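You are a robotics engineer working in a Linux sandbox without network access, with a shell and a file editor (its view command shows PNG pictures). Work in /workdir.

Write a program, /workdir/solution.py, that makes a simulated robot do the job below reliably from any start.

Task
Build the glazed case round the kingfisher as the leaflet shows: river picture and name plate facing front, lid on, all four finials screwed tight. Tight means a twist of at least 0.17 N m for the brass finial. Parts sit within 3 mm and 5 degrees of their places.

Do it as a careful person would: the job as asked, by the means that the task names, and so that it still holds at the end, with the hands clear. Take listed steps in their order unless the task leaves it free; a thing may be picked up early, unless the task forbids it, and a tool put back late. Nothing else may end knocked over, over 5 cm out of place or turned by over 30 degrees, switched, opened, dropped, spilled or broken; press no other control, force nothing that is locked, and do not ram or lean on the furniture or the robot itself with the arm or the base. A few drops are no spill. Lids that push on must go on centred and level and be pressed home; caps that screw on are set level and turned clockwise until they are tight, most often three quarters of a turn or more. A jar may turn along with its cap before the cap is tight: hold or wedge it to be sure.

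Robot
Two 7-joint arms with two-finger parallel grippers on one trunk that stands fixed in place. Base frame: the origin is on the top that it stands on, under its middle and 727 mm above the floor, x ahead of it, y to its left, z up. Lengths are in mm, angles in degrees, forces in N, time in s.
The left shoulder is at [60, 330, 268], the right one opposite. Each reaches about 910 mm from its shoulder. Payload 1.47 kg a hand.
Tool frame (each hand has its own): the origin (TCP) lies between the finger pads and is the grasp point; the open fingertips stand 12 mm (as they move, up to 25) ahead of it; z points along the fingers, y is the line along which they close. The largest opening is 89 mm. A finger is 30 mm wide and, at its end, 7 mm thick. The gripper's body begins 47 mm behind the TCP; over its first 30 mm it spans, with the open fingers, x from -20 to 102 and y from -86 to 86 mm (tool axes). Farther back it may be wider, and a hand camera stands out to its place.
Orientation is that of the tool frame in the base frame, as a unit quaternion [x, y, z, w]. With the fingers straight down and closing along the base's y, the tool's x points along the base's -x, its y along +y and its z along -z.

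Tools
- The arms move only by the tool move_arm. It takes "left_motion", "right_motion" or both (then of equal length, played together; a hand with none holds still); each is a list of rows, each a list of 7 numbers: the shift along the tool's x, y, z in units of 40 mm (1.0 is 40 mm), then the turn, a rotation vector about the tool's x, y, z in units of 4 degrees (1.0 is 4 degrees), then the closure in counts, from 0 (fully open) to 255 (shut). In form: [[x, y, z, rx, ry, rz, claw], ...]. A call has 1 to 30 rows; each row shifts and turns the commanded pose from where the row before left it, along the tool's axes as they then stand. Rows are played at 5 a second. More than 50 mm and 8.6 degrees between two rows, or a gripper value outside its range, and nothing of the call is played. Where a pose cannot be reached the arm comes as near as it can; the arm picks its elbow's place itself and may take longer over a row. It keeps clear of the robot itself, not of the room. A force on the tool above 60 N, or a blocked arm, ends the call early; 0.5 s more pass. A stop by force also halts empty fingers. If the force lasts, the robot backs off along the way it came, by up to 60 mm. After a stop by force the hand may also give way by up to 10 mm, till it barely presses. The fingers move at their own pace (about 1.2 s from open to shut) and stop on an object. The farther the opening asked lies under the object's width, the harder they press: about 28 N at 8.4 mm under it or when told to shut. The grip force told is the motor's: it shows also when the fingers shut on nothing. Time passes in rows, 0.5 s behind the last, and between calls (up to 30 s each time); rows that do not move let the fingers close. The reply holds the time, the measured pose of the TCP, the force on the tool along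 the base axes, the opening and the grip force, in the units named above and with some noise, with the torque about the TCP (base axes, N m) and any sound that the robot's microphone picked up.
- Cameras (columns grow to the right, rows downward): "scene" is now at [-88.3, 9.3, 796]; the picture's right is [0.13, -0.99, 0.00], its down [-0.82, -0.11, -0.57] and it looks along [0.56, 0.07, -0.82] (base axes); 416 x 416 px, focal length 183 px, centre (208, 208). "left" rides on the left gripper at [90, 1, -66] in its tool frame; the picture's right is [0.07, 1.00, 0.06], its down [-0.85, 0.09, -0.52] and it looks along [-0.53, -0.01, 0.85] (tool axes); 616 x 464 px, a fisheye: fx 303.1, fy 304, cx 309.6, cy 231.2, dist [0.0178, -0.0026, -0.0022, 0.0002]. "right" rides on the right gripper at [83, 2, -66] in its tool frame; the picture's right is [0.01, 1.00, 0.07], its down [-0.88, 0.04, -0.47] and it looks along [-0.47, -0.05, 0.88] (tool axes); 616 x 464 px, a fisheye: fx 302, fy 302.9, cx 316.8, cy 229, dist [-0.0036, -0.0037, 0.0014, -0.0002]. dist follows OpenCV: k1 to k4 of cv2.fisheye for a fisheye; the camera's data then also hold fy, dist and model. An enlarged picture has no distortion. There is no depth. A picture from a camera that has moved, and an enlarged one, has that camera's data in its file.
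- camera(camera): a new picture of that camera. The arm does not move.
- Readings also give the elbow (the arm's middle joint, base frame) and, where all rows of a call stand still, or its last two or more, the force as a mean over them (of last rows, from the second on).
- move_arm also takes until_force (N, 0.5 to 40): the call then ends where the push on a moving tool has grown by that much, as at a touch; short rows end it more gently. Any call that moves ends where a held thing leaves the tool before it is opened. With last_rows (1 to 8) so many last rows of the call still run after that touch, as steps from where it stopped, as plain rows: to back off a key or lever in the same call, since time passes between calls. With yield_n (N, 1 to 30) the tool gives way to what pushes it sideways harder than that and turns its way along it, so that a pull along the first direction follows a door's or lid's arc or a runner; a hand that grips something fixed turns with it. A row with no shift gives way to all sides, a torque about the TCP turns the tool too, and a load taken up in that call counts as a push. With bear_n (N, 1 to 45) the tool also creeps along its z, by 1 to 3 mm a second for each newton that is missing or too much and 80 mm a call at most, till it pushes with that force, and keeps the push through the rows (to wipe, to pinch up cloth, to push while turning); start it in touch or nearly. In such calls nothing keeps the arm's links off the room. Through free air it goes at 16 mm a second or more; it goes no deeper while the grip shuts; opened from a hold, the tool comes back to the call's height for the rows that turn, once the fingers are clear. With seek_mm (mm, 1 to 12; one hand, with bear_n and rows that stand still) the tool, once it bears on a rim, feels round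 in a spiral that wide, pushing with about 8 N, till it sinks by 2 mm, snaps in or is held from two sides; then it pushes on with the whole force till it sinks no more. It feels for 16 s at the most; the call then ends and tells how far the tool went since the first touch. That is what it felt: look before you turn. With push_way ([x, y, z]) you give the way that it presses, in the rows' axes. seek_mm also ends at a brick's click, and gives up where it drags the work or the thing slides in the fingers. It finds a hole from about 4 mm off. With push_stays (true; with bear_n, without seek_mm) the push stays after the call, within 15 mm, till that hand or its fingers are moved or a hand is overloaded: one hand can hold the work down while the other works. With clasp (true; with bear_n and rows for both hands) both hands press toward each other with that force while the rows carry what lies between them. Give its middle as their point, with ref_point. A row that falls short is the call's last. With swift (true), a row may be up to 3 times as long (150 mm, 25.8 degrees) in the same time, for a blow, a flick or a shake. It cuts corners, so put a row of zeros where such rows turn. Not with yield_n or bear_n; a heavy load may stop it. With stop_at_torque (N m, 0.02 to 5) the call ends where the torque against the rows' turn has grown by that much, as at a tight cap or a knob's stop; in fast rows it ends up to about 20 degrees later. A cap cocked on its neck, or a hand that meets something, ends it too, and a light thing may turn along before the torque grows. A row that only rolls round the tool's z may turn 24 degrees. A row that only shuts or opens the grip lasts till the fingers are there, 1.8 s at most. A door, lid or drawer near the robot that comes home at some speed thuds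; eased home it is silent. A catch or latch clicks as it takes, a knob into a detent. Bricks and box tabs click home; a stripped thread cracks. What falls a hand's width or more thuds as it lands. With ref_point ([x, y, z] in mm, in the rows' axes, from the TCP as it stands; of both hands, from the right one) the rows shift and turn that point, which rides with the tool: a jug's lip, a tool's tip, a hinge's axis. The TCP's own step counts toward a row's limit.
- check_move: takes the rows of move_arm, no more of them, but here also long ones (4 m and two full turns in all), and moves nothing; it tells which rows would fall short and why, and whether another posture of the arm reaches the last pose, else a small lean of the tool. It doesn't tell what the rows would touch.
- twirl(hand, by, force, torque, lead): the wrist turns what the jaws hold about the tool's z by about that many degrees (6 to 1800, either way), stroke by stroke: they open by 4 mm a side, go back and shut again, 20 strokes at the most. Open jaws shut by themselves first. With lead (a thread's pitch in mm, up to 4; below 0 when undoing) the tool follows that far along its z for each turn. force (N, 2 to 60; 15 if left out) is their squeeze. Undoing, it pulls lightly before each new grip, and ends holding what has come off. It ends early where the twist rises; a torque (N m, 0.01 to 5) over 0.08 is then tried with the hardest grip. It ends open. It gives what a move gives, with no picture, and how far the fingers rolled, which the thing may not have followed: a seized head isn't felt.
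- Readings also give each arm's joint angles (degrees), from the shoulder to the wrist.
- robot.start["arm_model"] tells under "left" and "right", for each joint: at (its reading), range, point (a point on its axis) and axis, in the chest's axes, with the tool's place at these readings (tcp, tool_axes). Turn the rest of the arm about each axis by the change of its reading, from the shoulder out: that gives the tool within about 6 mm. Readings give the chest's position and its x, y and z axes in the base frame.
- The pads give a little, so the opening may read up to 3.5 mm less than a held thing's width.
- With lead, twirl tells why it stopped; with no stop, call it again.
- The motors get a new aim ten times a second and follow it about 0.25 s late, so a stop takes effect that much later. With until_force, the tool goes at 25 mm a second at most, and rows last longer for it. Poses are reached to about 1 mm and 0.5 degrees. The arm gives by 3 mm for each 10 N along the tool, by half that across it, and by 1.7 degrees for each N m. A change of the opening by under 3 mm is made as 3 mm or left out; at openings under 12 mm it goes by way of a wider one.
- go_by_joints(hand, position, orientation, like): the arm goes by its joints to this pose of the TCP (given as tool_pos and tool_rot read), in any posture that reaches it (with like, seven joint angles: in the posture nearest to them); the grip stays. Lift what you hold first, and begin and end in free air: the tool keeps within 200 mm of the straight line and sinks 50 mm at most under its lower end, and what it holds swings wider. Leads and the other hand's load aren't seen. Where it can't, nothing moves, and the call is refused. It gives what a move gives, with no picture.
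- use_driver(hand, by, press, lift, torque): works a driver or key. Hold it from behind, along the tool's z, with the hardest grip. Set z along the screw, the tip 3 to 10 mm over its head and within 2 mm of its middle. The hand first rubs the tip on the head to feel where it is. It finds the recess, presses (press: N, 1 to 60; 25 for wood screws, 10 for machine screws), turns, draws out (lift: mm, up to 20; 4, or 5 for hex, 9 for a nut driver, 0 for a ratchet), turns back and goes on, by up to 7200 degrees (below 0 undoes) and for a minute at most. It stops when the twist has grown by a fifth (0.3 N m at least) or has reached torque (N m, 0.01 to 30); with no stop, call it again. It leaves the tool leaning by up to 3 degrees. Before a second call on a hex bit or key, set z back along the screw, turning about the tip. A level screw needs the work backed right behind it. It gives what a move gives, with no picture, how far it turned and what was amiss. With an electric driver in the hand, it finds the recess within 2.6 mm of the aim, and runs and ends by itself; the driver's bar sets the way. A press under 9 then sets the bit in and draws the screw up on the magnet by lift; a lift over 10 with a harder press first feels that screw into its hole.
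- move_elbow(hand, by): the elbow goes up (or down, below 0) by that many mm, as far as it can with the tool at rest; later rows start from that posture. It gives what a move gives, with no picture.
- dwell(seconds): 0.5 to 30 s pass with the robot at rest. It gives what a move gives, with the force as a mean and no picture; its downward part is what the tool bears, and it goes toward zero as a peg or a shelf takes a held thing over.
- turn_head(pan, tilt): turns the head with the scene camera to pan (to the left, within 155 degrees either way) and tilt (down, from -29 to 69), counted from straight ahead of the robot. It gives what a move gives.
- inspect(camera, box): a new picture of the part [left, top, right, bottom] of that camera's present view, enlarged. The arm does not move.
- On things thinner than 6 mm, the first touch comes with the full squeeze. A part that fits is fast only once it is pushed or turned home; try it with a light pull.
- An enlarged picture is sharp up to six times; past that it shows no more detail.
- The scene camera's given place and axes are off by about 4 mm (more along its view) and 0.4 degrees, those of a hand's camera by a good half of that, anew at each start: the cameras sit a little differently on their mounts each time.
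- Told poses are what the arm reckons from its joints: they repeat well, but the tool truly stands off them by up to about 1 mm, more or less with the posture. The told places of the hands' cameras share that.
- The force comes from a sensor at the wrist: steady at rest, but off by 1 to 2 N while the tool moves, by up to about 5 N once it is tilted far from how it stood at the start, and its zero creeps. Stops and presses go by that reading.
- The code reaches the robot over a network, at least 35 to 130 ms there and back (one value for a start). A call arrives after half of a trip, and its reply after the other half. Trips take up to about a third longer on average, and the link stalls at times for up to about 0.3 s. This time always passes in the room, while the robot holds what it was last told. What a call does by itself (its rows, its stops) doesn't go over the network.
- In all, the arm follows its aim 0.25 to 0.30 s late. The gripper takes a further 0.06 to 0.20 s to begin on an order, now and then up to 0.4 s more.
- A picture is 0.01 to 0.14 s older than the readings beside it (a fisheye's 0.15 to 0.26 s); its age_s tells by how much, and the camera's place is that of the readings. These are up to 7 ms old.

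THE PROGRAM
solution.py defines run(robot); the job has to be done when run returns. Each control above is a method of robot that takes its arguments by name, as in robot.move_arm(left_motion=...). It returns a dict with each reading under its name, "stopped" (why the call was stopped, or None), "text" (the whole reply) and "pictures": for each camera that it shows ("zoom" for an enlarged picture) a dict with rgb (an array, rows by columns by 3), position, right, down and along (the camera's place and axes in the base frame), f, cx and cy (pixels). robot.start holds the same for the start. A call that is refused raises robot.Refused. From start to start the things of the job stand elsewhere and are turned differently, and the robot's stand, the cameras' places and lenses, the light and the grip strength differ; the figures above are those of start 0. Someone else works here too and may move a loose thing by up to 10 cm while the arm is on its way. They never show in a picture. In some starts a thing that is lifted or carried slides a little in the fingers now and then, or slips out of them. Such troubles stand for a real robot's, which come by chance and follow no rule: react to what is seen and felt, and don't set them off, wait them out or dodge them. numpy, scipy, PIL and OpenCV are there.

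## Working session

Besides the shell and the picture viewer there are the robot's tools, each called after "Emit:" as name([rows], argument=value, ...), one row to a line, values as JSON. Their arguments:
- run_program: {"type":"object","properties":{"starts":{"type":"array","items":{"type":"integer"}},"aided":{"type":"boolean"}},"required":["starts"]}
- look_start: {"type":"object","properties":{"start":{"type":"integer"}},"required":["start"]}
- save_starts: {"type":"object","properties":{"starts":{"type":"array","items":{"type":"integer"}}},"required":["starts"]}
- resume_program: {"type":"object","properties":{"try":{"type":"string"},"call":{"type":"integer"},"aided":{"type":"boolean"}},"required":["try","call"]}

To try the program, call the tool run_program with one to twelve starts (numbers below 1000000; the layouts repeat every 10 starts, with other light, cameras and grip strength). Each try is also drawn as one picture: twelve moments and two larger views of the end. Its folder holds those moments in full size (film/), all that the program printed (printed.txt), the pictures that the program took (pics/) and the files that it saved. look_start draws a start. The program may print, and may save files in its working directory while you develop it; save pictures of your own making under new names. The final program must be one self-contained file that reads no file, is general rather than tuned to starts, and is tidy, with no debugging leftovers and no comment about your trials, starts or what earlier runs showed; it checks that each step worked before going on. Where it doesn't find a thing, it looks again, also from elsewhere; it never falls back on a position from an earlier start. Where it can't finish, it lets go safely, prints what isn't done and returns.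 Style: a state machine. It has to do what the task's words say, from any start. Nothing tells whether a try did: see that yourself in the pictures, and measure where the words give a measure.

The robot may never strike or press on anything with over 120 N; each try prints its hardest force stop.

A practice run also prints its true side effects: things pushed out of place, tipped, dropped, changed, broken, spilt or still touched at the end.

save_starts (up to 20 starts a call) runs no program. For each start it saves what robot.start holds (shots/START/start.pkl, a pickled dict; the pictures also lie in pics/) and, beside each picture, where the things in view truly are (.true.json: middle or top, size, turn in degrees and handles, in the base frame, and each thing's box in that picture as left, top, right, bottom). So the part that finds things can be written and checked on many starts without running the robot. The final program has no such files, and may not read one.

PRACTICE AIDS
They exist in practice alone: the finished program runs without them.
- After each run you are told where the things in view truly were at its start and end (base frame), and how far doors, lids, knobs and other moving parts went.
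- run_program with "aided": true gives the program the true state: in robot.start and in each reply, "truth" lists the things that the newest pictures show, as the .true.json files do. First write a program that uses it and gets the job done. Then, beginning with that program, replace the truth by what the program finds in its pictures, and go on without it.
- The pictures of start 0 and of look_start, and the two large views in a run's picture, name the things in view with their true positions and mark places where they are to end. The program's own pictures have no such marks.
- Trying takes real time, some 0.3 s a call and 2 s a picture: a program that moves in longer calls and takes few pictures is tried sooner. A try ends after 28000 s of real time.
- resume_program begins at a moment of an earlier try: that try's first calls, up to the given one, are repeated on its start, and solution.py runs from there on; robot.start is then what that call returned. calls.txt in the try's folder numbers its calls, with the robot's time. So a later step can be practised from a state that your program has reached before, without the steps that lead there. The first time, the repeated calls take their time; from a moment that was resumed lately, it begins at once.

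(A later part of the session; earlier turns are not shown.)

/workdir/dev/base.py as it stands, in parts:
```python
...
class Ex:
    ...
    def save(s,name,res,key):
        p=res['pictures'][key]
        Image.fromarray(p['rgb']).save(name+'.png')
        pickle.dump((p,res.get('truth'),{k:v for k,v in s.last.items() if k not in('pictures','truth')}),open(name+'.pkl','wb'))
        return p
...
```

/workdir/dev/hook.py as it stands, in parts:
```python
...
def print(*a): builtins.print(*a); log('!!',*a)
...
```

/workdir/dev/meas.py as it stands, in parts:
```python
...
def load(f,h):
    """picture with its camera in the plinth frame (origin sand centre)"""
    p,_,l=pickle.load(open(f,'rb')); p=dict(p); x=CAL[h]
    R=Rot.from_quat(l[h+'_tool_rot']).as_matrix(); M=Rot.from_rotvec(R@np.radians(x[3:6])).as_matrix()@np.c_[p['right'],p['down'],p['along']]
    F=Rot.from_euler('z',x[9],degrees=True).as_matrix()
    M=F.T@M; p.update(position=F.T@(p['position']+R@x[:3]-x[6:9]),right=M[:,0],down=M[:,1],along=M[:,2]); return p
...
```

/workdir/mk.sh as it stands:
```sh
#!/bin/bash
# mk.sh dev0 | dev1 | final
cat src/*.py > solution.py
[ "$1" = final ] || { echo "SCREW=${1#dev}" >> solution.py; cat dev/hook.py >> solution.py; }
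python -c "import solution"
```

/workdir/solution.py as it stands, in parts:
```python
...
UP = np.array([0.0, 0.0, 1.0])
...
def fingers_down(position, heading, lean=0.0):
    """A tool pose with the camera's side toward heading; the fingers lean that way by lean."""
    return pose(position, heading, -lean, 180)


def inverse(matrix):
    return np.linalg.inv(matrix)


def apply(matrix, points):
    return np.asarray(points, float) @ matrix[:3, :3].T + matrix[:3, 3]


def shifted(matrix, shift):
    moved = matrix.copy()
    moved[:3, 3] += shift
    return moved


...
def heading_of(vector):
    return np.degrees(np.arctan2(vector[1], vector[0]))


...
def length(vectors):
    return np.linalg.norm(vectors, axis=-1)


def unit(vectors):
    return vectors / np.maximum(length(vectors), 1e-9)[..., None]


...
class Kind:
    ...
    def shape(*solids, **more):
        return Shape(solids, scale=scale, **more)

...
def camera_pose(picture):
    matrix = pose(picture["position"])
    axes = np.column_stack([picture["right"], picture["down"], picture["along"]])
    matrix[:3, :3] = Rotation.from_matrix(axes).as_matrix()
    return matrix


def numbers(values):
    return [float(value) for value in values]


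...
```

```bash
cd /workdir && cat src/c_vision.py
```

```text
# ---------------------------------------------------------------------------------- pictures

WHITE = np.float32(2 ** 15)     # in a view's image


class View:
    """An enlarged picture, with its camera's pose and the (shape, pose) of what stands in its way."""

    def __init__(self, picture, camera, screens=(), grey=(0, 0), source="scene"):
        self.camera, self.screens, self.grey, self.source = camera, list(screens), grey, source
        self.focal = picture["f"]
        self.centre = np.array([picture["cx"], picture["cy"]]) - 0.5
        levels = cv2.GaussianBlur((np.asarray(picture["rgb"], np.float32) / 255) ** 0.7, (0, 0), 0.9)
        self.image, self.size = np.uint16(WHITE * levels), np.array(levels.shape[1::-1])
        self.grain = max(3 * np.median(length(cv2.Sobel(levels, -1, 1, 0, scale=1 / 8)[::4, ::4])), 0.004)

    @property
    def eye(self):
        return self.camera[:3, 3]

    def move(self, motion):
        self.camera = motion @ self.camera
        self.screens = [(shape, motion @ place) for shape, place in self.screens]

    def halved(self):
        view = copy.copy(self)
        view.image, view.size = cv2.pyrDown(self.image), self.size // 2
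        view.focal, view.centre = self.focal / 2, self.centre / 2
        return view

    def project(self, points):
        local = (points - self.eye) @ self.camera[:3, :3]
        return self.centre + self.focal * local[..., :2] / np.maximum(local[..., 2:], 1.0)

    def rays(self, pixels):
        return unit(np.insert((pixels - self.centre) / self.focal, 2, 1, axis=-1)) @ self.camera[:3, :3].T

    @cached_property
    def lines(self):
        """Both ends of each long straight edge."""
        red, green, _ = np.moveaxis(self.halved().image / WHITE, 2, 0)
        detector = cv2.createLineSegmentDetector(quant=1.0)
        found = [detector.detect(np.uint8(255 * layer.clip(0, 1)))[0] for layer in (green, 0.5 + 3 * (green - red))]
        lines = 2 * np.vstack([np.reshape(() if ends is None else ends, (-1, 2, 2)) for ends in found])
        spans = length(lines[:, 1] - lines[:, 0])
        return lines[np.argsort(-spans)[:np.sum(spans > 0.05 * self.focal)]]

    @cached_property
    def ink(self):
        """The pixels near a long straight edge, with a bit for each of eight directions."""
        ink = np.zeros((8, *self.size[::-1]), np.uint8)
        for (a, b), nearest in itertools.product(self.lines, (np.floor, np.ceil)):
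            cv2.line(ink[int(nearest(heading_of(b - a) / 22.5)) % 8], np.int32(a), np.int32(b), 1, 9)
        return np.packbits(ink, axis=0, bitorder="little")[0]

    @cached_property
    def angles(self):
        """Where two long straight edges meet: the normals of the planes through the eye and each of them."""
        near, far = np.moveaxis(self.rays(np.r_[self.lines, self.lines[:, ::-1]]), 1, 0)
        normals = unit(np.cross(near, far))
        pairs = np.argwhere((length(near[:, None] - near) < 0.03) & (np.abs(normals @ normals.T) < 0.95))
        return normals[pairs][np.unique((normals[pairs] / 0.05).round(), axis=0, return_index=True)[1]]

    def covers(self, pixels):
        return ((pixels > 3) & (pixels < self.size - 4)).all(-1)

    def colours(self, points):
        """At those points: the logarithms of red and of blue over green, less those of grey."""
        columns, rows = np.clip(self.project(points).round(), 0, self.size - 1).astype(int).T
        levels = np.log(self.image[rows, columns] / WHITE + 0.01)
        return levels[:, ::2] - levels[:, 1:2] - self.grey

    def tints(self, points, screens=()):
        """The colours of those points that show."""
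        return self.colours(points)[self.shows(points, screens)]

    def shows(self, points, screens=()):
        """Which points lie in the picture and behind neither a hand nor a (shape, pose) of screens."""
        shown = self.covers(self.project(points))
        for shape, place in self.screens + list(screens):
            back = inverse(place)
            shown[shown] = ~shape.hides(apply(back, points[shown]), apply(back, self.eye), 0.6)
        return shown


def stitch(whole, tiles, factor=2.5):
    """A picture made finer by enlarged tiles of it, each brought to its brightness."""
    picture = dict(whole, **{key: whole[key] * factor for key in ("f", "cx", "cy")})
    coarse = cv2.resize(np.asarray(whole["rgb"], np.float32), None, fx=factor, fy=factor)
    total = np.dstack([coarse, np.ones_like(coarse[..., 0])]) / 100
    for tile in tiles:
        zoom = picture["f"] / tile["f"]
        warp = np.c_[zoom * np.eye(2), [picture[key] - 0.5 - zoom * (tile[key] - 0.5) for key in ("cx", "cy")]]
        fade = np.minimum.outer(*(np.clip(np.bartlett(n) * 12, 0, 1) for n in tile["rgb"].shape[:2]))[..., None]
        patch = cv2.warpAffine(np.float32(np.dstack([tile["rgb"] * fade, fade])), warp, coarse.shape[1::-1])
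        patch[..., :3] *= (coarse * patch[..., 3:]).sum() / max(patch[..., :3].sum(), 1)
        total += patch
    return dict(picture, rgb=total[..., :3] / total[..., 3:])


def sample(image, pixels):
    return cv2.remap(image, pixels.astype(np.float32), None, cv2.INTER_LINEAR) / WHITE


class Track:
    """The edges that a picture shows near the outline that a shape is expected to have in it."""

    PEAKS = 6

    def __init__(self, view, shape, place, reach, screens):
        self.view = view
        points, tangents = shape.outline(apply(inverse(place), view.eye))
        world = apply(place, points)
        pixels = view.project(world)
        along = view.project(apply(place, points + tangents)) - pixels
        zoom = view.focal / np.maximum((world - view.eye) @ view.camera[:3, 2], 1.0)
        keep = view.shows(world, screens) & (length(along) > 0.15 * zoom)
        self.points, self.pixels, self.zoom = points[keep], pixels[keep], zoom[keep]
        along = unit(along[keep])
        self.normals = along[:, ::-1] * (-1, 1)
        self.offsets = self.weights = np.zeros((0, self.PEAKS))
        if keep.any():
            self.scan(along, int(np.clip(reach * np.median(self.zoom), self.PEAKS, 90)))

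    def scan(self, along, span):
        """Keep the strongest edges across the outline: their offsets in mm, and weights up to 1."""
        steps = np.arange(-span, span + 1)
        normals, along = self.normals[:, None], along[:, None]
        lines = self.pixels[:, None] + steps[:, None] * normals
        taps = [lines + k * along for k in np.linspace(-1, 1, 5) * max(2, 1.2 * np.median(self.zoom))]
        image = self.view.image
        across, askew = (length(sum(sample(image, tap + way) - sample(image, tap - way) for tap in taps)) / 10
                         for way in (normals, along))
        before, here, after, askew = across[:, :-2], across[:, 1:-1], across[:, 2:], askew[:, 1:-1]
        peak = (here > before) & (here >= after)
        between = peak * (after - before) / np.maximum(4 * here - 2 * before - 2 * after, 1e-9)
        weights = peak * here ** 2 / (here ** 2 + 6 * askew ** 2 + 1e-12) * here / (here + self.view.grain)
        weights *= here > 0.5 * self.view.grain
        best = np.argsort(-weights, axis=1)[:, :self.PEAKS]
        self.weights = np.take_along_axis(weights, best, 1)
        self.offsets = np.take_along_axis(steps[1:-1] + between, best, 1) / self.zoom[:, None]

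    def motion(self, place):
        """How far, in mm, each piece of the outline moves sideways when the shape goes to place."""
        return ((self.view.project(apply(place, self.points)) - self.pixels) * self.normals).sum(1) / self.zoom


def align(views, shape, model, spread, reach, screens=(), slack=0.2):
    """Find the numbers x for which the shape, at model(x, view), lies on the edges of all views.

    spread tells how far each number may be from zero, slack how far the true thing may differ
    from its shape. Returns x and the support: the share of the outline that was found in the
    pictures, or NaN if hardly any of it is in view.
    """
    spread = np.asarray(spread, float)
    x, support = np.zeros(len(spread)), 0.0
    guesses = np.random.default_rng(0).uniform(-1, 1, (600, len(x)))
    for span in (reach, 1.0 + slack):
        tracks = [Track(view, shape, model(x * spread, view), span, screens) for view in views]
        offsets = np.vstack([track.offsets for track in tracks])
        weights = np.vstack([track.weights for track in tracks])
        if len(offsets) < 12:
            return x * spread, np.nan
        sharpest = np.hypot(slack, 0.6 / np.concatenate([track.zoom for track in tracks]))[:, None]
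        jacobian = np.transpose([
            np.concatenate([track.motion(model((x + step) * spread, track.view)) for track in tracks]) / 0.01
            for step in 0.01 * np.eye(len(x))])

        def settle(step, blur):
            while True:
                width = np.hypot(blur, sharpest)
                misses = offsets - (jacobian @ step)[:, None]
                pull = weights * np.exp(-0.5 * (misses / width) ** 2)
                if blur < 0.01:
                    return np.minimum(pull.max(1) / 0.6, 1).mean(), step
                pull /= (pull.sum(1, keepdims=True) + 0.2) * (2 * width) ** 2
                stiffness = jacobian.T * pull.sum(1) @ jacobian + np.eye(len(x))
                step = step + np.linalg.solve(stiffness, jacobian.T @ (pull * misses).sum(1) - x - step)
                blur *= 0.75

        results = [settle(np.zeros(len(x)), blur) for blur in (span / 2, 0.3)]
        if span > 2:
            few = slice(None, None, 1 + len(offsets) // 250)
            misses = offsets[few] - (guesses @ jacobian[few].T)[..., None]
            scores = (weights[few] / (1 + (5 * misses / span) ** 2)).max(2).sum(1)
            results += [settle(guesses[k], span / 5) for k in np.argsort(-scores)[:4]]
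        support, step = max(results, key=lambda result: result[0] - 0.005 * length(x + result[1]) ** 2)
        x = x + step
    return x * spread, support


def refine(views, shape, place, spread, reach, screens=(), slack=0.2, pivot=None):
    """Fit a pose that may be off by spread (three shifts, three turns) in the frame of pivot."""
    pivot = pose(apply(place, shape.middle)) if pivot is None else pivot
    inner = inverse(pivot) @ place
    x, support = align(views, shape, lambda x, _: pivot @ twist(x) @ inner, spread, reach, screens, slack)
    return pivot @ twist(x) @ inner, support


def calibrate(views, shape, rough):
    """From views of one camera round a shape: the camera's correction, the shape's pose and relative size."""
    spread = np.array([2, 2, 4, 0.3, 0.3, 0.3, 10, 10, 10, 0.15, 0.15, 3, 0.03])
    fits = [(view, *refine([view], shape, rough, (7, 7, 12, 0.5, 0.5, 2), 10)) for view in views]
    fits = [(view, inverse(view.camera) @ place @ pose(shape.middle)) for view, place, support in fits if support > 0.6]
    if len(fits) < 4:
        return None

    def misses(x):
        rows, x = [x], x * spread
        middle = rough @ twist(x[6:12]) @ pose(shape.middle * (1 + x[12]))
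        for view, seen in fits:
            expected = inverse(view.camera @ twist(x[:6])) @ middle
            rows += [(expected[:3, 3] - seen[:3, 3] * (1 + x[12])) / 0.4, turn_between(seen, expected) / 0.08]
        return np.concatenate(rows)

    x = least_squares(misses, np.zeros(len(spread)), loss="soft_l1", f_scale=2).x * spread
    return twist(x[:6]), rough @ twist(x[6:12]), 1 + x[12]


class Relief:
    """Where the views agree on level edges, by height and direction, over a square of the tray."""

    def __init__(self, views, middle, half, cell=1.25):
        self.views, self.middle, self.cell, self.layers = views, middle, cell, {}
        self.coarse = [view.halved() if view.focal * cell > 2.5 * length(view.eye - middle[:3, 3]) else view
                       for view in views]
        steps = np.arange(-half, half, cell)
        self.grid = apply(middle, np.dstack(np.meshgrid(steps, steps, [0])))

    def layer(self, height):
        """The strength of edges across each of eight directions, in percent."""
        if height not in self.layers:
            angles = np.arange(8, dtype=np.float32) * np.pi / 8
            mix = np.array([np.cos(angles) ** 2, np.sin(2 * angles), np.sin(angles) ** 2])
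            total, seen = 0, 0
            for view in self.coarse:
                pixels = view.project(self.grid + UP * height)
                dx, dy = (cv2.Sobel(sample(view.image, pixels), -1, *order, scale=1 / 8) for order in ((1, 0), (0, 1)))
                across = np.abs(np.dstack([(dx * dx).sum(2), (dx * dy).sum(2), (dy * dy).sum(2)]) @ mix) + 1e-9
                strength = across / (across + 5 * np.roll(across, 4, 2)) / (1 + view.grain / np.sqrt(across))
                covered = cv2.erode(view.covers(pixels).astype(np.float32), None)[..., None]
                total, seen = total + covered * cv2.dilate(strength, None), seen + covered
            percent = 100 * total / np.maximum(seen, 0.75 * len(self.views))
            self.layers[height] = np.ascontiguousarray(np.moveaxis(percent, 2, 0), np.uint8)
        return self.layers[height]

    @cached_property
    def corners(self):
        """Frames in the right angles that two views agree on, with x and z along the edges."""
        frames = []
        for a, b in itertools.combinations(self.views, 2):
            rays = [unit(np.cross(view.angles[:, 0], view.angles[:, 1])) for view in (a, b)]
            across = unit(np.cross(rays[0][:, None], rays[1]))
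            i, k = np.nonzero(np.abs(across @ (b.eye - a.eye)) < 2.5)
            planes = np.cross(across[i, k], rays[1][k])
            sights = rays[0][i] * (planes @ (b.eye - a.eye) / (planes * rays[0][i]).sum(1))[:, None]
            edges = unit(np.cross(a.angles[i], b.angles[k]))
            edges *= np.sign((np.cross(sights[:, None], edges) * a.angles[i]).sum(2, keepdims=True))
            frames += [frame_of(point, unit(np.cross(z, x)), z) for point, (x, z) in zip(a.eye + sights, edges)
                       if abs(x @ z) < 0.1 and -15 < point[2] - self.middle[2, 3] < 300]
        return np.reshape(frames, (-1, 4, 4))

    def sheets(self, shape):
        """Poses of a pane that has a corner in such an angle and most of its rim on edges, the likeliest first."""
        places = self.corners @ pose((shape.high[0], 0, 0))
        rim = rim_of(shape, 10) @ places[:, :3, :3].transpose(0, 2, 1) + places[:, None, :3, 3]
        hits = seen = 0
        for view in self.views:
            pixels = view.project(rim)
            ways = np.int32(np.round(heading_of((np.roll(pixels, -1, 1) - pixels).T) / 22.5)) % 8
            columns, rows = np.int32(pixels.clip(0, view.size - 1)).T
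            covered = view.covers(pixels)
            hits, seen = hits + (view.ink[rows, columns] >> ways & 1).T * covered, seen + covered
        scores, middles = (hits / np.maximum(seen, 2)).mean(1), rim.mean(1)
        while scores.max(initial=0) > 0.72:
            yield places[best := scores.argmax()]
            scores[length(middles - middles[best]) < 10] = 0

    def search(self, shape, posture, symmetry, count):
        """The likeliest poses of a shape that lies on the tray in that posture, turned any way."""
        points, tangents = shape.outline(apply(inverse(posture), 1e4 * UP))
        points, tangents = apply(posture, points), tangents @ posture[:3, :3].T
        keep = np.unique((points / (2 * self.cell)).round(), axis=0, return_index=True)[1]
        keep = np.random.default_rng(0).permutation(keep[np.abs(tangents[keep, 2]) < 0.5])[:60]
        points, across = points[keep], heading_of(tangents[keep].T) + 90
        radius, size = int(length(points[:, :2]).max() / self.cell) + 2, len(self.grid)
        best, yaws = np.zeros((2, size, size), np.float32)
        for yaw in np.arange(0, symmetry, min(90 / radius, ROUND)):
            votes = np.zeros((size + 2 * radius,) * 2, np.uint16)
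            for (x, y, z), angle in zip(apply(pose(yaw=yaw), points), across + yaw):
                row, column = radius - round(y / self.cell), radius - round(x / self.cell)
                votes[row:row + size, column:column + size] += self.layer(3 * round(z / 3))[round(angle / 22.5) % 8]
            votes = cv2.blur(np.float32(votes[radius:-radius, radius:-radius]), (3, 3))
            yaws[votes > best] = yaw
            best = np.maximum(best, votes)
        peaks = np.argwhere((best == cv2.dilate(best, np.ones((11, 11)))) & (best > 15 * len(points)))
        peaks = sorted(map(tuple, peaks), key=lambda peak: -best[peak])[:count]
        return [pose(self.grid[peak], heading_of(self.middle[:, 0]) + yaws[peak]) @ posture for peak in peaks]
```

```bash
cd /workdir && ls runs | tail -25; ls runs/029_start112*; grep -v "fit[0-9]" runs/029_start112/log.txt | cut -c1-230 | sed -n 1,140p
```

```text
027_start41
027_start57
027_start63
027_start65
028_start100
028_start101
028_start102
028_start103
028_start105
028_start106
028_start107
028_start108
028_start109
028_start112
028_start116
028_start119
029_start102
029_start106
029_start107
029_start109
029_start112
029_start119
029_start120
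029_start121
030_start112
calls.txt
film
film.png
log.txt
pics
printed.txt
rec.pkl
solution.py
WAKE  #0 t 0 real 0
    #2 r move P [ 664.4 -331.   319.5] F [-0.1 -0.2  0. ] w 88.8  
FIND_PLINTH  #3 t 9 real 7
  scale 0.9331 [529.6  -0.3   1.5] [array([-0.2,  0.1, -0.2]), array([ 0.2, -0.1,  0.2])] [[0.02, 0.01], [0.02, 0.02]]
SURVEY  #51 t 73 real 78
   [('lid', 252, 121, 8, 0), ('bac', -195, 84, 3, 2), ('wid', -233, 154, 4, 3), ('nar', -341, 9, 4, 3), ('nar', -340, 84, 4, 3), ('pil', -233, 5, -1, 0), ('pil', -240, -40, -1, 0), ('pil', -190, -44, -1, 0), ('pil', -172, 4, -1, 0
CHOOSE  #149 t 128 real 231
  plan right name plate lean 0 room 14.9 6.8 [  0.  -71.9  27.2] 
APPROACH name plate #149 t 128 real 234
    #150 r move P [-436.4 -149.3  376.2] F [-0.2  0.2 -0.1] w 16.8  
    #154 r move P [-336.3  -68.9   71.4] F [-0.3  0.2  0. ] w 16.8  
    #157 r move P [-336.3  -69.    71.7] F [-0.4  0.2 -0.1] w 16.8  
PICK name plate #157 t 157 real 255
    #158 r move P [-335.1  -68.9   43. ] F [-0.5  0.1 -0.1] w 16.8 6 
    #159 r move P [-335.9  -69.6   43.2] F [-0.5  0.1  0. ] w 16.8  
    #160 r move P [-335.8  -69.5   43.1] F [-0.4  0.2  0. ] w 16.8  
    #161 r move P [-334.5  -69.6   43.1] F [-0.6  0.   0. ] w 16.8  
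    #162 r move P [-334.6  -69.6   43.1] F [-0.6  0.1 -0.1] w 16.8  
    #163 r move P [-335.9  -69.7   43.2] F [-0.6  0.3  0. ] w 4.8  
LIFT name plate #163 t 164 real 261
    #164 r move P [-335.2  -69.3   67.9] F [-0.4  0.2 -0.5] w 4.8  
    #165 r move P [-335.2  -69.5  106.2] F [-0.5  0.2 -0.1] w 4.8  
    #166 r move P [-300.3  -34.6  105.7] F [-0.5  0.   0. ] w 4.8  
    #167 r move P [-300.6  -33.8  178.8] F [-0.5  0.1 -0.3] w 4.8  
    #168 r move P [-160.2   35.9  179.1] F [-0.6  0.3 -0.1] w 4.8  
CARRY name plate #168 t 170 real 271
    #169 r move P [-161.3   35.6  290.1] F [-0.5  0.2  0. ] w 4.8  
ALIGN name plate #171 t 180 real 284
    #177 r move P [  1.5 -71.1  95.7] F [-0.6  0.   0.6] w 4.8  
    #182 r move P [ -0.2 -70.7  77. ] F [-0.4  0.2  0. ] w 4.8 6 
INSERT name plate #182 t 188 real 300
    #183 r move P [ -0.2 -70.7  77.2] F [-0.4  0.   0. ] w 4.8  
    #184 r move P [  0.2 -71.4  77.1] F [-0.5  0.  -0.1] w 4.8  
    #185 r move P [  0.9 -72.   65.3] F [ 0.5 -0.6  0.7] w 4.8 4 stopped in row 7 (right hand): touch
PRESS name plate #185 t 192 real 308
  height -0.4
RELEASE name plate #185 t 192 real 308
    #186 r move P [  0.2 -70.9  65.4] F [-0.4  0.  -0.2] w 16.8  
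    #187 r move P [  0.4 -71.1  85.5] F [-0.4  0.3  0. ] w 16.8  
    #188 r move P [  0.2 -70.4 289.9] F [-0.4  0.2  0. ] w 16.8  
VERIFY name plate #188 t 196 real 314
CHOOSE  #192 t 198 real 318
  plan left pebble lean 12 room 15.6 17.0 [-39.2 -11.2  35.5] 
APPROACH pebble #192 t 198 real 323
    #194 l move P [  7.8 150.  340.1] F [-0.6 -1.5 -0.9] w 44.8  
    #198 l move P [327.8 -64.6  74.3] F [ 0.1 -0.5  0.5] w 44.8  
    #201 l move P [327.5 -64.7  74.7] F [ 0.2 -0.5  0.2] w 44.8  
PICK pebble #201 t 215 real 339
    #202 l move P [327.3 -64.6  44.7] F [-0.1 -0.5  0.4] w 44.8 6 
    #203 l move P [328.1 -65.2  46.4] F [-1.1 -0.1  0.1] w 33.6  stopped in row 1 (left hand): the arm was blocked (upper arm on something outside); the commanded pose is now the measured one
LIFT pebble #203 t 218 real 343
    #204 l move P [328.3 -66.5  56.1] F [ 0.  -0.6 -0.2] w 33.6  stopped in row 3 (left hand): the arm was blocked (upper arm on something outside); the commanded pose is now the measured one
!! lift: stopped in row 3 (left hand): the arm was blocked (upper arm on something outside); the commanded pose is now the measured one
RECOVER pebble #204 t 219 real 345
    #205 l move P [328.4 -66.6  64.9] F [ 0.1 -0.6 -0.2] w 33.6  stopped in row 3 (left hand): the arm was blocked (upper arm on something outside); the commanded pose is now the measured one
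!! recover: stopped in row 3 (left hand): the arm was blocked (upper arm on something outside); the commanded pose is now the measured one
RECOVER pebble #205 t 220 real 347
    #206 l move P [328.8 -66.6  81.7] F [ 0.1 -0.6 -0.3] w 33.6  stopped in row 3 (left hand): the arm was blocked (upper arm on something outside); the commanded pose is now the measured one
!! recover: stopped in row 3 (left hand): the arm was blocked (upper arm on something outside); the commanded pose is now the measured one
RECOVER pebble #206 t 221 real 349
    #207 l move P [328.1 -66.4 100.6] F [ 0.2 -0.8 -0.2] w 33.6  
CARRY pebble #207 t 223 real 350
    #208 l move P [328.  -63.7 288.9] F [ 0.  -0.9 -0.3] w 33.6  
ALIGN pebble #210 t 231 real 360
    #216 l move P [-41.4 -10.7  97.5] F [-0.1  0.1 -0.5] w 33.6  
    #221 l move P [-42.3 -10.7  79.5] F [ 0.   0.  -0.2] w 33.6 6 
INSERT pebble #221 t 240 real 377
    #222 l move P [-42.3 -10.7  79.8] F [ 0.1  0.2 -0.4] w 33.6  
    #223 l move P [-42.2 -11.5  66.5] F [0.1 0.5 0.3] w 33.6 4 stopped in row 7 (left hand): touch
PRESS pebble #223 t 243 real 382
  height -0.4
RELEASE pebble #223 t 243 real 382
    #224 l move P [-42.8 -10.9  66.5] F [ 0.   0.  -0.1] w 45.1  
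    #225 l move P [-42.7 -10.3  86.5] F [-0.3  0.1 -0.6] w 45.1  
    #226 l move P [-42.6 -10.7 288.9] F [ 0.   0.1 -0.7] w 45.1  
VERIFY pebble #226 t 248 real 386
CHOOSE  #230 t 249 real 391
  plan left reed tuft lean 24 room 19.8 11.8 [50.4 20.5 35.5] 
APPROACH reed tuft #230 t 249 real 408
    #232 l move P [-42.6 -10.8 290. ] F [ 0.1  0.  -0.4] w 26.0  
    #236 l move P [260.6 -61.3 139. ] F [-0.1 -1.  -0.2] w 26.0  
    #239 l move P [261.6 -60.8 139.2] F [ 0.  -1.1 -0.4] w 26.0  
PICK reed tuft #239 t 274 real 429
    #240 l move P [261.3 -60.2  62.5] F [-0.1 -1.  -0.3] w 26.0 6 
    #241 l move P [261.2 -60.3  62.5] F [-0.1 -1.  -0.1] w 14.3  
LIFT reed tuft #241 t 279 real 434
    #242 l move P [261.3 -60.2  86.8] F [-0.3 -1.  -0.4] w 14.3  
    #243 l move P [261.  -60.4  91.1] F [-0.2 -0.9 -0.3] w 14.3  
    #244 l move P [190.4 149.4  90.7] F [-0.2 -1.  -0.1] w 14.3  
    #245 l move P [ 86.4 149.7  89.9] F [ 0.2 -0.7 -0.1] w 14.3  
CARRY reed tuft #245 t 286 real 444
    #246 l move P [ 85.4 149.5 290.7] F [-0.1 -1.1 -0.4] w 13.7  
ALIGN reed tuft #248 t 295 real 457
    #254 l move P [ 45.9  20.3 115.8] F [ 0.4 -0.5  0.9] w 13.7  
    #259 l move P [46.2 20.7 97.1] F [ 0.3 -0.6  0.6] w 13.7 6 
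INSERT reed tuft #259 t 304 real 477
    #260 l move P [46.  20.6 97.5] F [ 0.2 -0.6  0.6] w 13.7  
    #261 l move P [46.1 20.1 84.4] F [ 0.3 -0.7  1.2] w 13.7 4 stopped in row 7 (left hand): touch
PRESS reed tuft #261 t 307 real 483
  height -0.3
RELEASE reed tuft #261 t 307 real 483
    #262 l move P [46.1 20.1 84.3] F [ 0.2 -0.6  0.7] w 26.0  
    #263 l move P [ 45.4  20.2 104.9] F [ 0.4 -0.6  0.5] w 26.0  
    #264 l move P [ 45.4  20.6 289. ] F [ 0.1 -0.5  0.5] w 26.0  
VERIFY reed tuft #264 t 312 real 488
CHOOSE  #268 t 313 real 493
  plan left kingfisher lean 12 room 20.0 15.1 [11.2 -0.  35.5] 
APPROACH kingfisher #268 t 313 real 493
    #270 l move P [ 45.5  20.9 289.1] F [ 0.3 -0.7  0.5] w 42.0  
    #274 l move P [186.4 -66.5 160.1] F [ 0.3 -0.8  0.2] w 42.0  
    #277 l move P [186.6 -66.  159.2] F [ 0.2 -0.5  0.2] w 42.0  
PICK kingfisher #277 t 327 real 506
    #278 l move P [185.9 -65.3  84.5] F [ 0.1 -0.5  0.4] w 42.0 6 
    #279 l move P [185.8 -65.2  84.5] F [-0.1 -0.4  0.7] w 30.5  
LIFT kingfisher #279 t 332 real 512
    #280 l move P [186.  -65.2 109.4] F [ 0.2 -0.4 -0.2] w 30.5  
    #281 l move P [186.  -65.2 113.8] F [ 0.  -0.7  0. ] w 30.5  
    #282 l move P [186.  143.5 114.8] F [-0.3 -0.9  0. ] w 30.5  
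    #283 l move P [185.5 144.3 137.1] F [ 0.1 -0.5 -0.3] w 30.5  
    #284 l move P [ 10.1 108.6 137.6] F [ 0.2 -0.8 -0.1] w 30.5  
CARRY kingfisher #284 t 341 real 524
    #285 l move P [ 11.  108.9 270. ] F [ 0.  -0.8 -0.1] w 0.0  stopped in row 6 (left hand): the held thing left the tool; the commanded pose is now the measured one
!! carry: the part slipped out of the fingers
RECOVER kingfisher #285 t 342 real 528
    #286 l move P [ 11.  108.8 290.1] F [ 0.2 -0.3  0.3] w 0.0  
WAKE  #286 t 344 real 530
    #287 l move P [ 11.1 108.8 318.5] F [ 0.1 -0.8  0.3] w 0.0  
SURVEY  #288 t 347 real 534
   [('lid', 252, 122, 8, 0), ('bac', -196, 84, 3, 3), ('wid', -233, 154, 4, 3), ('nar', -340, 10, 4, 3), ('nar', -340, 84, 4, 3), ('pil', -233, 5, 0, 0), ('pil', -240, -40, 0, 0), ('pil', -190, -44, 0, 0), ('pil', -172, 5, 0, 0), 
CHOOSE  #435 t 447 real 853
!! choose: no kingfisher is to be seen
RECOVER  #435 t 447 real 853
WAKE  #435 t 447 real 853
SURVEY  #435 t 447 real 853
   [('lid', 252, 122, 8, 0), ('bac', -195, 84, 3, 3), ('wid', -233, 154, 4, 3), ('nar', -340, 10, 5, 3), ('nar', -340, 84, 5, 3), ('pil', -233, 5, 0, 0), ('pil', -240, -40, 0, 0), ('pil', -191, -44, 0, 0), ('pil', -172, 5, 0, 0), 
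CHOOSE  #582 t 576 real 1221
!! choose: no kingfisher is to be seen
RECOVER  #582 t 576 real 1221
WAKE  #582 t 576 real 1221
SURVEY  #582 t 576 real 1221
```

```bash
cd /workdir && ls runs/029_start112/film; cat runs/029_start112/printed.txt; python -c "
from PIL import Image
im=Image.open('runs/029_start112/film.png'); print(im.size)"
```

```text
00_0s.png
01_34s.png
02_65s.png
03_103s.png
04_148s.png
05_210s.png
06_262s.png
07_364s.png
08_479s.png
09_675s.png
10_824s.png
11_959s.png
lift: stopped in row 3 (left hand): the arm was blocked (upper arm on something outside); the commanded pose is now the measured one
recover: stopped in row 3 (left hand): the arm was blocked (upper arm on something outside); the commanded pose is now the measured one
recover: stopped in row 3 (left hand): the arm was blocked (upper arm on something outside); the commanded pose is now the measured one
carry: the part slipped out of the fingers
choose: no kingfisher is to be seen
choose: no kingfisher is to be seen
choose: no kingfisher is to be seen
choose: no kingfisher is to be seen
choose: no kingfisher is to be seen
Not done: kingfisher x 1, pillar x 4, backdrop x 1, wide pane x 1, narrow pane x 2, lid x 1, finial x 4
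sim 958 real 2407
(1280, 1000)
```

View /workdir/runs/029_start112/film.png

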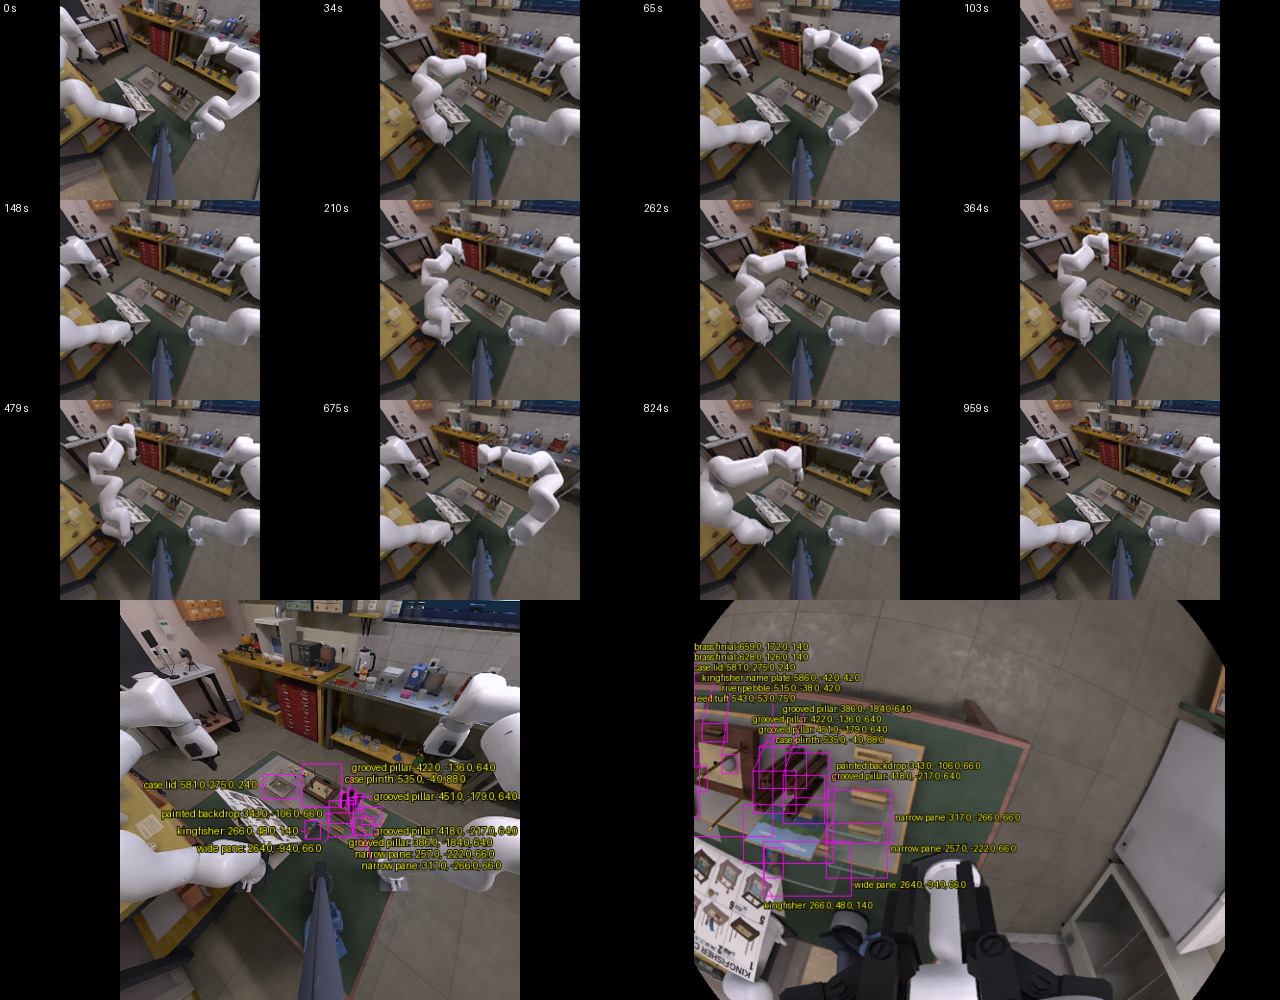

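```bash
cd /workdir && cat dev/lib.py | head -40; python - <<'E'
import pickle,json,glob
L=pickle.load(open('dev/leaflets.pkl','rb'))
print(type(L), len(L))
for k in (list(L.items()) if isinstance(L,dict) else L)[:14]: print(k)
E
ls shots | tr '\n' ' '
```

```text
import sys,pickle,glob,time,os
import numpy as np, cv2
from PIL import Image
np.set_printoptions(precision=2,suppress=True,linewidth=170)
for f in sorted(glob.glob('/workdir/src/[a-y]_*.py')): exec(compile(open(f).read(),f,'exec'))
def overlay(v,items,screens=(),crop=None,size=500):
    im=np.clip(v.image/WHITE*255,0,255).astype(np.uint8); P=[]
    for shape,place in items:
        t=Track(v,shape,place,1.5,screens)
        if len(t.points): P.append((t.pixels,t.normals,(t.weights*np.exp(-.5*(t.offsets/np.hypot(.2,.6/t.zoom)[:,None])**2)).max(1)))
    o=np.zeros(2);w=N=len(im)
    if crop and P:
        A=np.vstack([p[0] for p in P]); w=int(min(N,(A.max(0)-A.min(0)).max()*1.15+20)); o=np.clip((A.max(0)+A.min(0))/2-w/2,0,N-w).astype(int)
    o=o.astype(int);k=size/w; im=cv2.resize(im[o[1]:o[1]+w,o[0]:o[0]+w],(size,size),interpolation=cv2.INTER_CUBIC if k>1 else cv2.INTER_AREA)
    for px,n,g in P:
        for p,q in zip(px,g): cv2.circle(im,tuple(int(round(c*16)) for c in (p-o+.5)*k-.5),12,(0,255,0) if q>.3 else (255,0,255),-1,cv2.LINE_AA,4)
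    return im
def show(ims,cols,f='pics/m.png'):
    h=max(i.shape[0] for i in ims);w=max(i.shape[1] for i in ims); M=np.zeros((h*((len(ims)+cols-1)//cols),w*cols,3),np.uint8)
    for k,i in enumerate(ims): M[k//cols*h:k//cols*h+i.shape[0],k%cols*w:k%cols*w+i.shape[1]]=i
    Image.fromarray(M).save(f)
CAL=pickle.load(open('/workdir/dev/cal7.pkl','rb'))
def old(f,h,cal=True):
    """exploration picture as a View in design units, plinth frame, z=0 on the tray"""
    p,_,l=pickle.load(open(f,'rb')); x=CAL[h]
    T=np.eye(4);T[:3,:3]=Rotation.from_quat(l[h+'_tool_rot']).as_matrix();T[:3,3]=l[h+'_tool_pos']
    C=np.eye(4);C[:3,:3]=np.c_[p['right'],p['down'],p['along']];C[:3,3]=p['position']
    if not cal: return View(p,C)
    C[:3,:3]=Rotation.from_rotvec(T[:3,:3]@np.radians(x[3:6])).as_matrix()@C[:3,:3]; C[:3,3]+=T[:3,:3]@x[:3]
    K=inverse(pose(x[6:9],x[9])); C=K@C;T=K@T
    for M in(C,T): M[:3,3]=M[:3,3]/.928+UP*38
    return View(p,C)
<class 'tuple'> 2
{'028_start100': array([[ 4.15327552e-01, -7.57420815e-01, -5.03802276e-01,
         4.11535809e+02],
       [ 9.09670978e-01,  3.45011964e-01,  2.31225984e-01,
         3.45614718e+02],
       [-1.31756043e-03, -5.54328831e-01,  8.32296709e-01,
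        -3.21183222e+00],
       [ 0.00000000e+00,  0.00000000e+00,  0.00000000e+00,
         1.00000000e+00]]), '028_start101': array([[ 7.83309463e-01, -5.17610623e-01, -3.44246318e-01,
         4.71195846e+02],
       [ 6.21630298e-01,  6.50954022e-01,  4.35700166e-01,
         3.56775389e+02],
       [-1.43450978e-03, -5.55282004e-01,  8.31660891e-01,
        -1.93712258e+00],
       [ 0.00000000e+00,  0.00000000e+00,  0.00000000e+00,
         1.00000000e+00]]), '029_start112': array([[ 6.97659577e-01, -5.97457756e-01, -3.95367354e-01,
         3.66024978e+02],
       [ 7.16428386e-01,  5.80866293e-01,  3.86425566e-01,
         2.61426481e+02],
       [-1.21738207e-03, -5.52845892e-01,  8.33282628e-01,
        -3.82663979e+00],
       [ 0.00000000e+00,  0.00000000e+00,  0.00000000e+00,
         1.00000000e+00]]), '029_start102': array([[ 7.05301060e-01, -5.91790808e-01, -3.90299954e-01,
         3.66651773e+02],
       [ 7.08904158e-01,  5.86987064e-01,  3.91025680e-01,
         2.67176931e+02],
       [-2.30437899e-03, -5.52476087e-01,  8.33525563e-01,
        -3.49125888e+00],
       [ 0.00000000e+00,  0.00000000e+00,  0.00000000e+00,
         1.00000000e+00]]), '028_start103': array([[ 6.38809283e-01, -6.42330264e-01, -4.23479082e-01,
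         4.61881866e+02],
       [ 7.69362397e-01,  5.31862702e-01,  3.53841163e-01,
         4.12351214e+02],
       [-2.05015876e-03, -5.51845901e-01,  8.33943583e-01,
        -5.92956759e+00],
       [ 0.00000000e+00,  0.00000000e+00,  0.00000000e+00,
         1.00000000e+00]]), '028_start105': array([[ 4.99013629e-01, -7.22619041e-01, -4.78337872e-01,
         4.10654633e+02],
       [ 8.66593317e-01,  4.15348198e-01,  2.76589764e-01,
         4.87069743e+02],
       [-1.19225670e-03, -5.52546465e-01,  8.33481243e-01,
        -5.96995002e-01],
       [ 0.00000000e+00,  0.00000000e+00,  0.00000000e+00,
         1.00000000e+00]]), '028_start116': array([[ 8.41890859e-01, -4.49257938e-01, -2.98976734e-01,
         4.83695799e+02],
       [ 5.39647799e-01,  7.01068127e-01,  4.66137033e-01,
         3.94676622e+02],
       [ 1.87297289e-04, -5.53778644e-01,  8.32663905e-01,
        -2.72293005e+00],
       [ 0.00000000e+00,  0.00000000e+00,  0.00000000e+00,
         1.00000000e+00]]), '029_start107': array([[ 7.01882347e-01, -5.93165426e-01, -3.94355105e-01,
         4.21316912e+02],
       [ 7.12291491e-01,  5.83394988e-01,  3.90244948e-01,
         4.47194565e+02],
       [-1.41501900e-03, -5.54801825e-01,  8.31981329e-01,
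        -8.70392398e-01],
       [ 0.00000000e+00,  0.00000000e+00,  0.00000000e+00,
         1.00000000e+00]]), '028_start108': array([[ 7.36496127e-01, -5.62596803e-01, -3.75577280e-01,
         4.58035997e+02],
       [ 6.76441586e-01,  6.12943446e-01,  4.08322316e-01,
         3.87987188e+02],
       [ 4.86802707e-04, -5.54783894e-01,  8.31994347e-01,
        -2.50861989e+00],
       [ 0.00000000e+00,  0.00000000e+00,  0.00000000e+00,
         1.00000000e+00]]), '028_start109': array([[ 2.10711158e-01, -8.15400705e-01, -5.39186886e-01,
         3.36126241e+02],
       [ 9.77547973e-01,  1.75265643e-01,  1.16969717e-01,
         3.27161259e+02],
       [-8.76253353e-04, -5.51727872e-01,  8.34023733e-01,
        -5.12845454e+00],
       [ 0.00000000e+00,  0.00000000e+00,  0.00000000e+00,
         1.00000000e+00]])}
[366.34592949 284.9069147   46.714204    33.7134685  226.74540024
 251.06241136]
0 1 10 11 12 13 15 16 17 18 19 2 3 5 6 7 8 9 
```

```bash
cd /workdir && cat solution.py | tail -60; cat runs/030_start112/printed.txt
```

```text
        def fit(slide, tip, size):
            spread = np.array([4 * size, 0.8, 4 * size, *kind.wobble]) * (1, 1, 1, 1, size, 1)
            guess = shifted(pads, -slide * UP) @ pose(pitch=tip) @ inverse(pads) @ part.place
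            place, support = refine(views, kind.shape, guess, spread, 10 * size, screens, kind.slack, pads)
            return 0.02 * (slide > 0) + 0.1 * (tip != 0) - np.nan_to_num(support), place

        fits = [fit(0, 0, doubt)] + [fit(slide, 0, 0.7) for slide in range(6, 31, 6)]
        if all(-cost < SURE for cost, _ in fits):
            fits += [fit(slide, tip, 0.9) for slide in (0, 7) for tip in range(-54, 55, 9) if tip]
        cost, place = cheapest(fits)[0]
        if -cost < FOUND:
            raise Setback(f"the {kind.name} cannot be made out in the hand")
        part.place, plan.grasp = place, inverse(place) @ plan.arm.tool

    def part_hands(self):
        """If the hands are close together, draw back the one that does not carry the part."""
        arm = self.plan.arm.other
        if length((arm.aim - arm.other.aim)[:3, 3]) < STAND_OFF + 40:
            arm.grip(opening_for(arm.width))
            arm.glide(arm.aim @ pose(-STAND_OFF * UP))

    def hold_up(self, place):
        """Lift the part in hand and bring it into that pose in free air."""
        plan = self.plan
        plan.arm.other.park()
        plan.arm.rise(self.bench.floor + TRANSIT + 50)
        plan.arm.swing(place @ plan.grasp, apply(inverse(plan.grasp), plan.part.kind.shape.corners))

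    def bring_over(self, place):
        """Lift the part in hand and carry it over that place."""
        plan = self.plan
        arm, part = plan.arm, plan.part
        target = lifted(self.bench, arm, part.kind, place, plan.grasp)
        arm.rise(target[2, 3])
        arm.swing(target, apply(inverse(plan.grasp), part.kind.shape.corners))
        part.place = arm.tool @ inverse(plan.grasp)

    def put_down(self, place):
        """Set the part in hand down at that place, by touch, and let go."""
        plan, arm = self.plan, self.plan.arm
        arm.other.park()
        self.bring_over(place)
        arm.glide(shifted(place @ plan.grasp, 60 * UP))
        arm.glide(shifted(place @ plan.grasp, -2 * UP), touch=4)
        arm.grip(plan.opening)


def run(robot):
    Job(robot).run()
def run(robot):
    np.set_printoptions(precision=1,suppress=True)
    r=robot.start; print(r['left_tool_pos'],r['left_joint angles'])
    R=Rotation.from_quat(r['left_tool_rot']).as_matrix()
    def go(z,n):
        r=robot.move_arm(left_motion=[numbers([*(R.T@UP*z/40/n),0,0,0,127])]*n); print(r['left_tool_pos'],r['left_joint angles'],r['stopped']); return r
    go(-110,4); go(-105,4); r=go(-30,2)
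    for k in range(3): r=go(0,5)
    for by in(10,-10,-10):
        try: r=robot.move_elbow(hand='left',by=by); print(by,r['left_joint angles'],r['left_elbow'],r['stopped'])
        except Exception as e: print(e)
[775.0, 223.9, 291.4] [11.9, 44.5, -1.8, 47.0, -7.4, 74.1, 45.6]
[775.6, 224.0, 181.8] [12.2, 43.4, -2.4, 66.8, -8.2, 55.5, 48.1] None
[774.8, 224.3, 76.5] [12.5, 49.9, -3.1, 73.1, -8.9, 42.7, 50.1] None
[775.5, 224.3, 46.6] [12.5, 52.8, -3.4, 73.3, -8.9, 39.8, 50.6] None
[774.7, 224.7, 46.5] [12.5, 52.6, -3.4, 73.5, -8.9, 39.7, 50.6] None
[774.6, 224.7, 46.4] [12.5, 52.6, -3.4, 73.5, -8.9, 39.7, 50.6] None
[774.6, 224.7, 46.4] [12.5, 52.6, -3.4, 73.5, -8.9, 39.7, 50.6] None
10 [12.5, 52.6, -3.4, 73.5, -8.9, 39.7, 50.6] [319.1, 275.8, 404.0] None
-10 [0.1, 54.0, 15.1, 72.4, -29.7, 43.0, 61.1] [327.1, 315.9, 399.0] None
-10 [-5.7, 55.9, 24.4, 71.5, -39.5, 45.9, 65.4] [330.0, 335.0, 393.0] None
```

```bash
cd /workdir && python - <<'E'
import json,glob
for s in (2,12):
  for f in glob.glob(f'shots/{s}/**/*.true.json',recursive=True):
    T=json.load(open(f)); T=T['things'] if isinstance(T,dict) else T
    print(f,[t['name'] for t in T if 'leaf' in t['name']], len(T))
E
sed -n 195,210p runs/029_start112/calls.txt | cut -c1-200
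./mk.sh final; cat >> solution.py <<'E'
def run(robot):
    from PIL import Image
    import pickle
    np.set_printoptions(precision=1,suppress=True)
    r=robot.start; print(r['left_tool_pos'],r['left_joint angles'])
    R=Rotation.from_quat(r['left_tool_rot']).as_matrix()
    r=robot.move_arm(left_motion=[numbers([*(R.T@UP*-170/40/8),0,0,0,127])]*8); print(r['left_tool_pos'],r['left_joint angles'],r['stopped'])
    P=np.array([130,260,240.]); out=[]
    def shot(cam,half,fish):
        p=robot.camera(camera=cam)['pictures'][cam]
        l=apply(inverse(camera_pose(p)),P)
        px=np.array([p['cx'],p['cy']])+p['f']*(unit(l[:2])*np.arctan2(length(l[:2]),l[2]) if fish else l[:2]/l[2])
        px=np.clip(px,half,np.array(p['rgb'].shape[1::-1])-half)
        z=robot.inspect(camera=cam,box=[int(x) for x in np.r_[px-half,px+half]]); out.append((z['pictures']['zoom'],z['left_joint angles']))
        Image.fromarray(np.uint8(out[-1][0]['rgb'])).save('shoulder%d.png'%len(out))
    robot.turn_head(pan=50,tilt=60); shot('scene',55,0)
    for eye in ((330,-20,270),(120,-40,300),(430,120,330)):
        eye=np.array(eye,float); d=eye-P
        tool=fingers_down((0,0,0),heading_of(d),28-np.degrees(np.arccos(d[2]/length(d))))
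        tool=shifted(tool,eye-apply(tool,(83,2,-66)))
        try:
            r=robot.go_by_joints(hand='right',position=numbers(tool[:3,3]),orientation=numbers(Rotation.from_matrix(tool[:3,:3]).as_quat())); print(r['right_tool_pos'],r['stopped'])
            robot.dwell(seconds=.6); shot('right',130,1)
        except Exception as e: print(e)
    pickle.dump(out,open('shoulder.pkl','wb'))
E
```

```text
shots/2/pics/000_scene.true.json [] 16
shots/2/pics/000_right.true.json [] 16
shots/2/pics/000_left.true.json [] 16
shots/12/pics/000_scene.true.json [] 16
shots/12/pics/000_right.true.json [] 16
shots/12/pics/000_left.true.json [] 16
195 209.5 s go_by_joints
196 210.7 s dwell
197 210.8 s inspect
198 213.0 s move_arm
199 214.2 s dwell
200 214.2 s inspect
201 215.1 s move_arm
202 217.0 s move_arm
203 217.8 s move_arm
204 218.9 s move_arm
205 220.0 s move_arm
206 221.4 s move_arm
207 222.6 s move_arm
208 225.5 s move_arm
209 229.2 s go_by_joints
210 231.2 s go_by_joints
```

Emit:
resume_program(try="029_start112", call=197, aided=true)

```text
start 112: the program crashed; ended at 215 s after 4 calls; force stops 0; side effects: none; picture: runs/031_start112/film.png
truly, at the start (base frame, mm): case plinth middle [535.0, -4.0, 88.0], turned 54.0 degrees; grooved pillar middle [451.0, -179.0, 64.0], turned -118.0 degrees; grooved pillar middle [418.0, -217.0, 64.0], turned 58.0 degrees; grooved pillar middle [422.0, -136.0, 64.0], turned 148.0 degrees; grooved pillar middle [386.0, -184.0, 64.0], turned 119.0 degrees; painted backdrop middle [343.0, -106.0, 66.0], turned 54.0 degrees; narrow pane middle [257.0, -222.0, 66.0], turned 54.0 degrees; narrow pane middle [317.0, -266.0, 66.0], turned 54.0 degrees; wide pane middle [264.0, -94.0, 66.0], turned 54.0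 degrees; kingfisher middle [684.0, 100.0, 63.0], turned 54.0 degrees; reed tuft middle [736.0, 171.0, 53.0], turned 17.0 degrees; river pebble middle [775.0, 224.0, 20.0], turned 2.0 degrees; kingfisher name plate middle [385.0, -311.0, 19.0], turned -126.0 degrees; case lid middle [581.0, 275.0, 24.0], turned 54.0 degrees; brass finial middle [628.0, 126.0, 14.0], turned -109.0 degrees; brass finial middle [659.0, 172.0, 14.0], turned -97.0 degrees
truly, at the end (base frame, mm): case plinth middle [535.0, -4.0, 88.0], turned 54.0 degrees; grooved pillar middle [451.0, -179.0, 64.0], turned -118.0 degrees; grooved pillar middle [418.0, -217.0, 64.0], turned 58.0 degrees; grooved pillar middle [422.0, -136.0, 64.0], turned 148.0 degrees; grooved pillar middle [386.0, -184.0, 64.0], turned 119.0 degrees; painted backdrop middle [343.0, -106.0, 66.0], turned 54.0 degrees; narrow pane middle [257.0, -222.0, 66.0], turned 54.0 degrees; narrow pane middle [317.0, -266.0, 66.0], turned 54.0 degrees; wide pane middle [264.0, -94.0, 66.0], turned 54.0 degrees; kingfisher middle [684.0, 100.0, 63.0], turned 54.0 degrees; reed tuft middle [736.0, 171.0, 53.0], turned 17.0 degrees; river pebble middle [775.0, 224.0, 20.0], turned 2.0 degrees; kingfisher name plate middle [586.0, -42.0, 42.0], turned 53.0 degrees; case lid middle [581.0, 275.0, 24.0], turned 54.0 degrees; brass finial middle [628.0, 126.0, 14.0], turned -109.0 degrees; brass finial middle [659.0, 172.0, 14.0], turned -97.0 degrees
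[775.0, 224.1, 291.4] [11.9, 44.5, -1.8, 47.0, -7.4, 74.1, 45.6]
[774.7, 224.4, 121.3] [12.3, 46.4, -2.8, 71.7, -8.6, 47.8, 49.3] None
Traceback (most recent call last):
  File "solution.py", line 1947, in run
    robot.turn_head(pan=50,tilt=60); shot('scene',55,0)
                                     ~~~~^^^^^^^^^^^^^^
  File "solution.py", line 1945, in shot
    z=robot.inspect(camera=cam,box=[int(x) for x in np.r_[px-half,px+half]]); out.append((z['pictures']['zoom'],z['left_joint angles']))
                                                                                                                ~^^^^^^^^^^^^^^^^^^^^^
KeyError: 'left_joint angles'
```

```bash
cd /workdir && sed -i "s/z\['left_joint angles'\]/None/" solution.py
```

```text
(no output)
```

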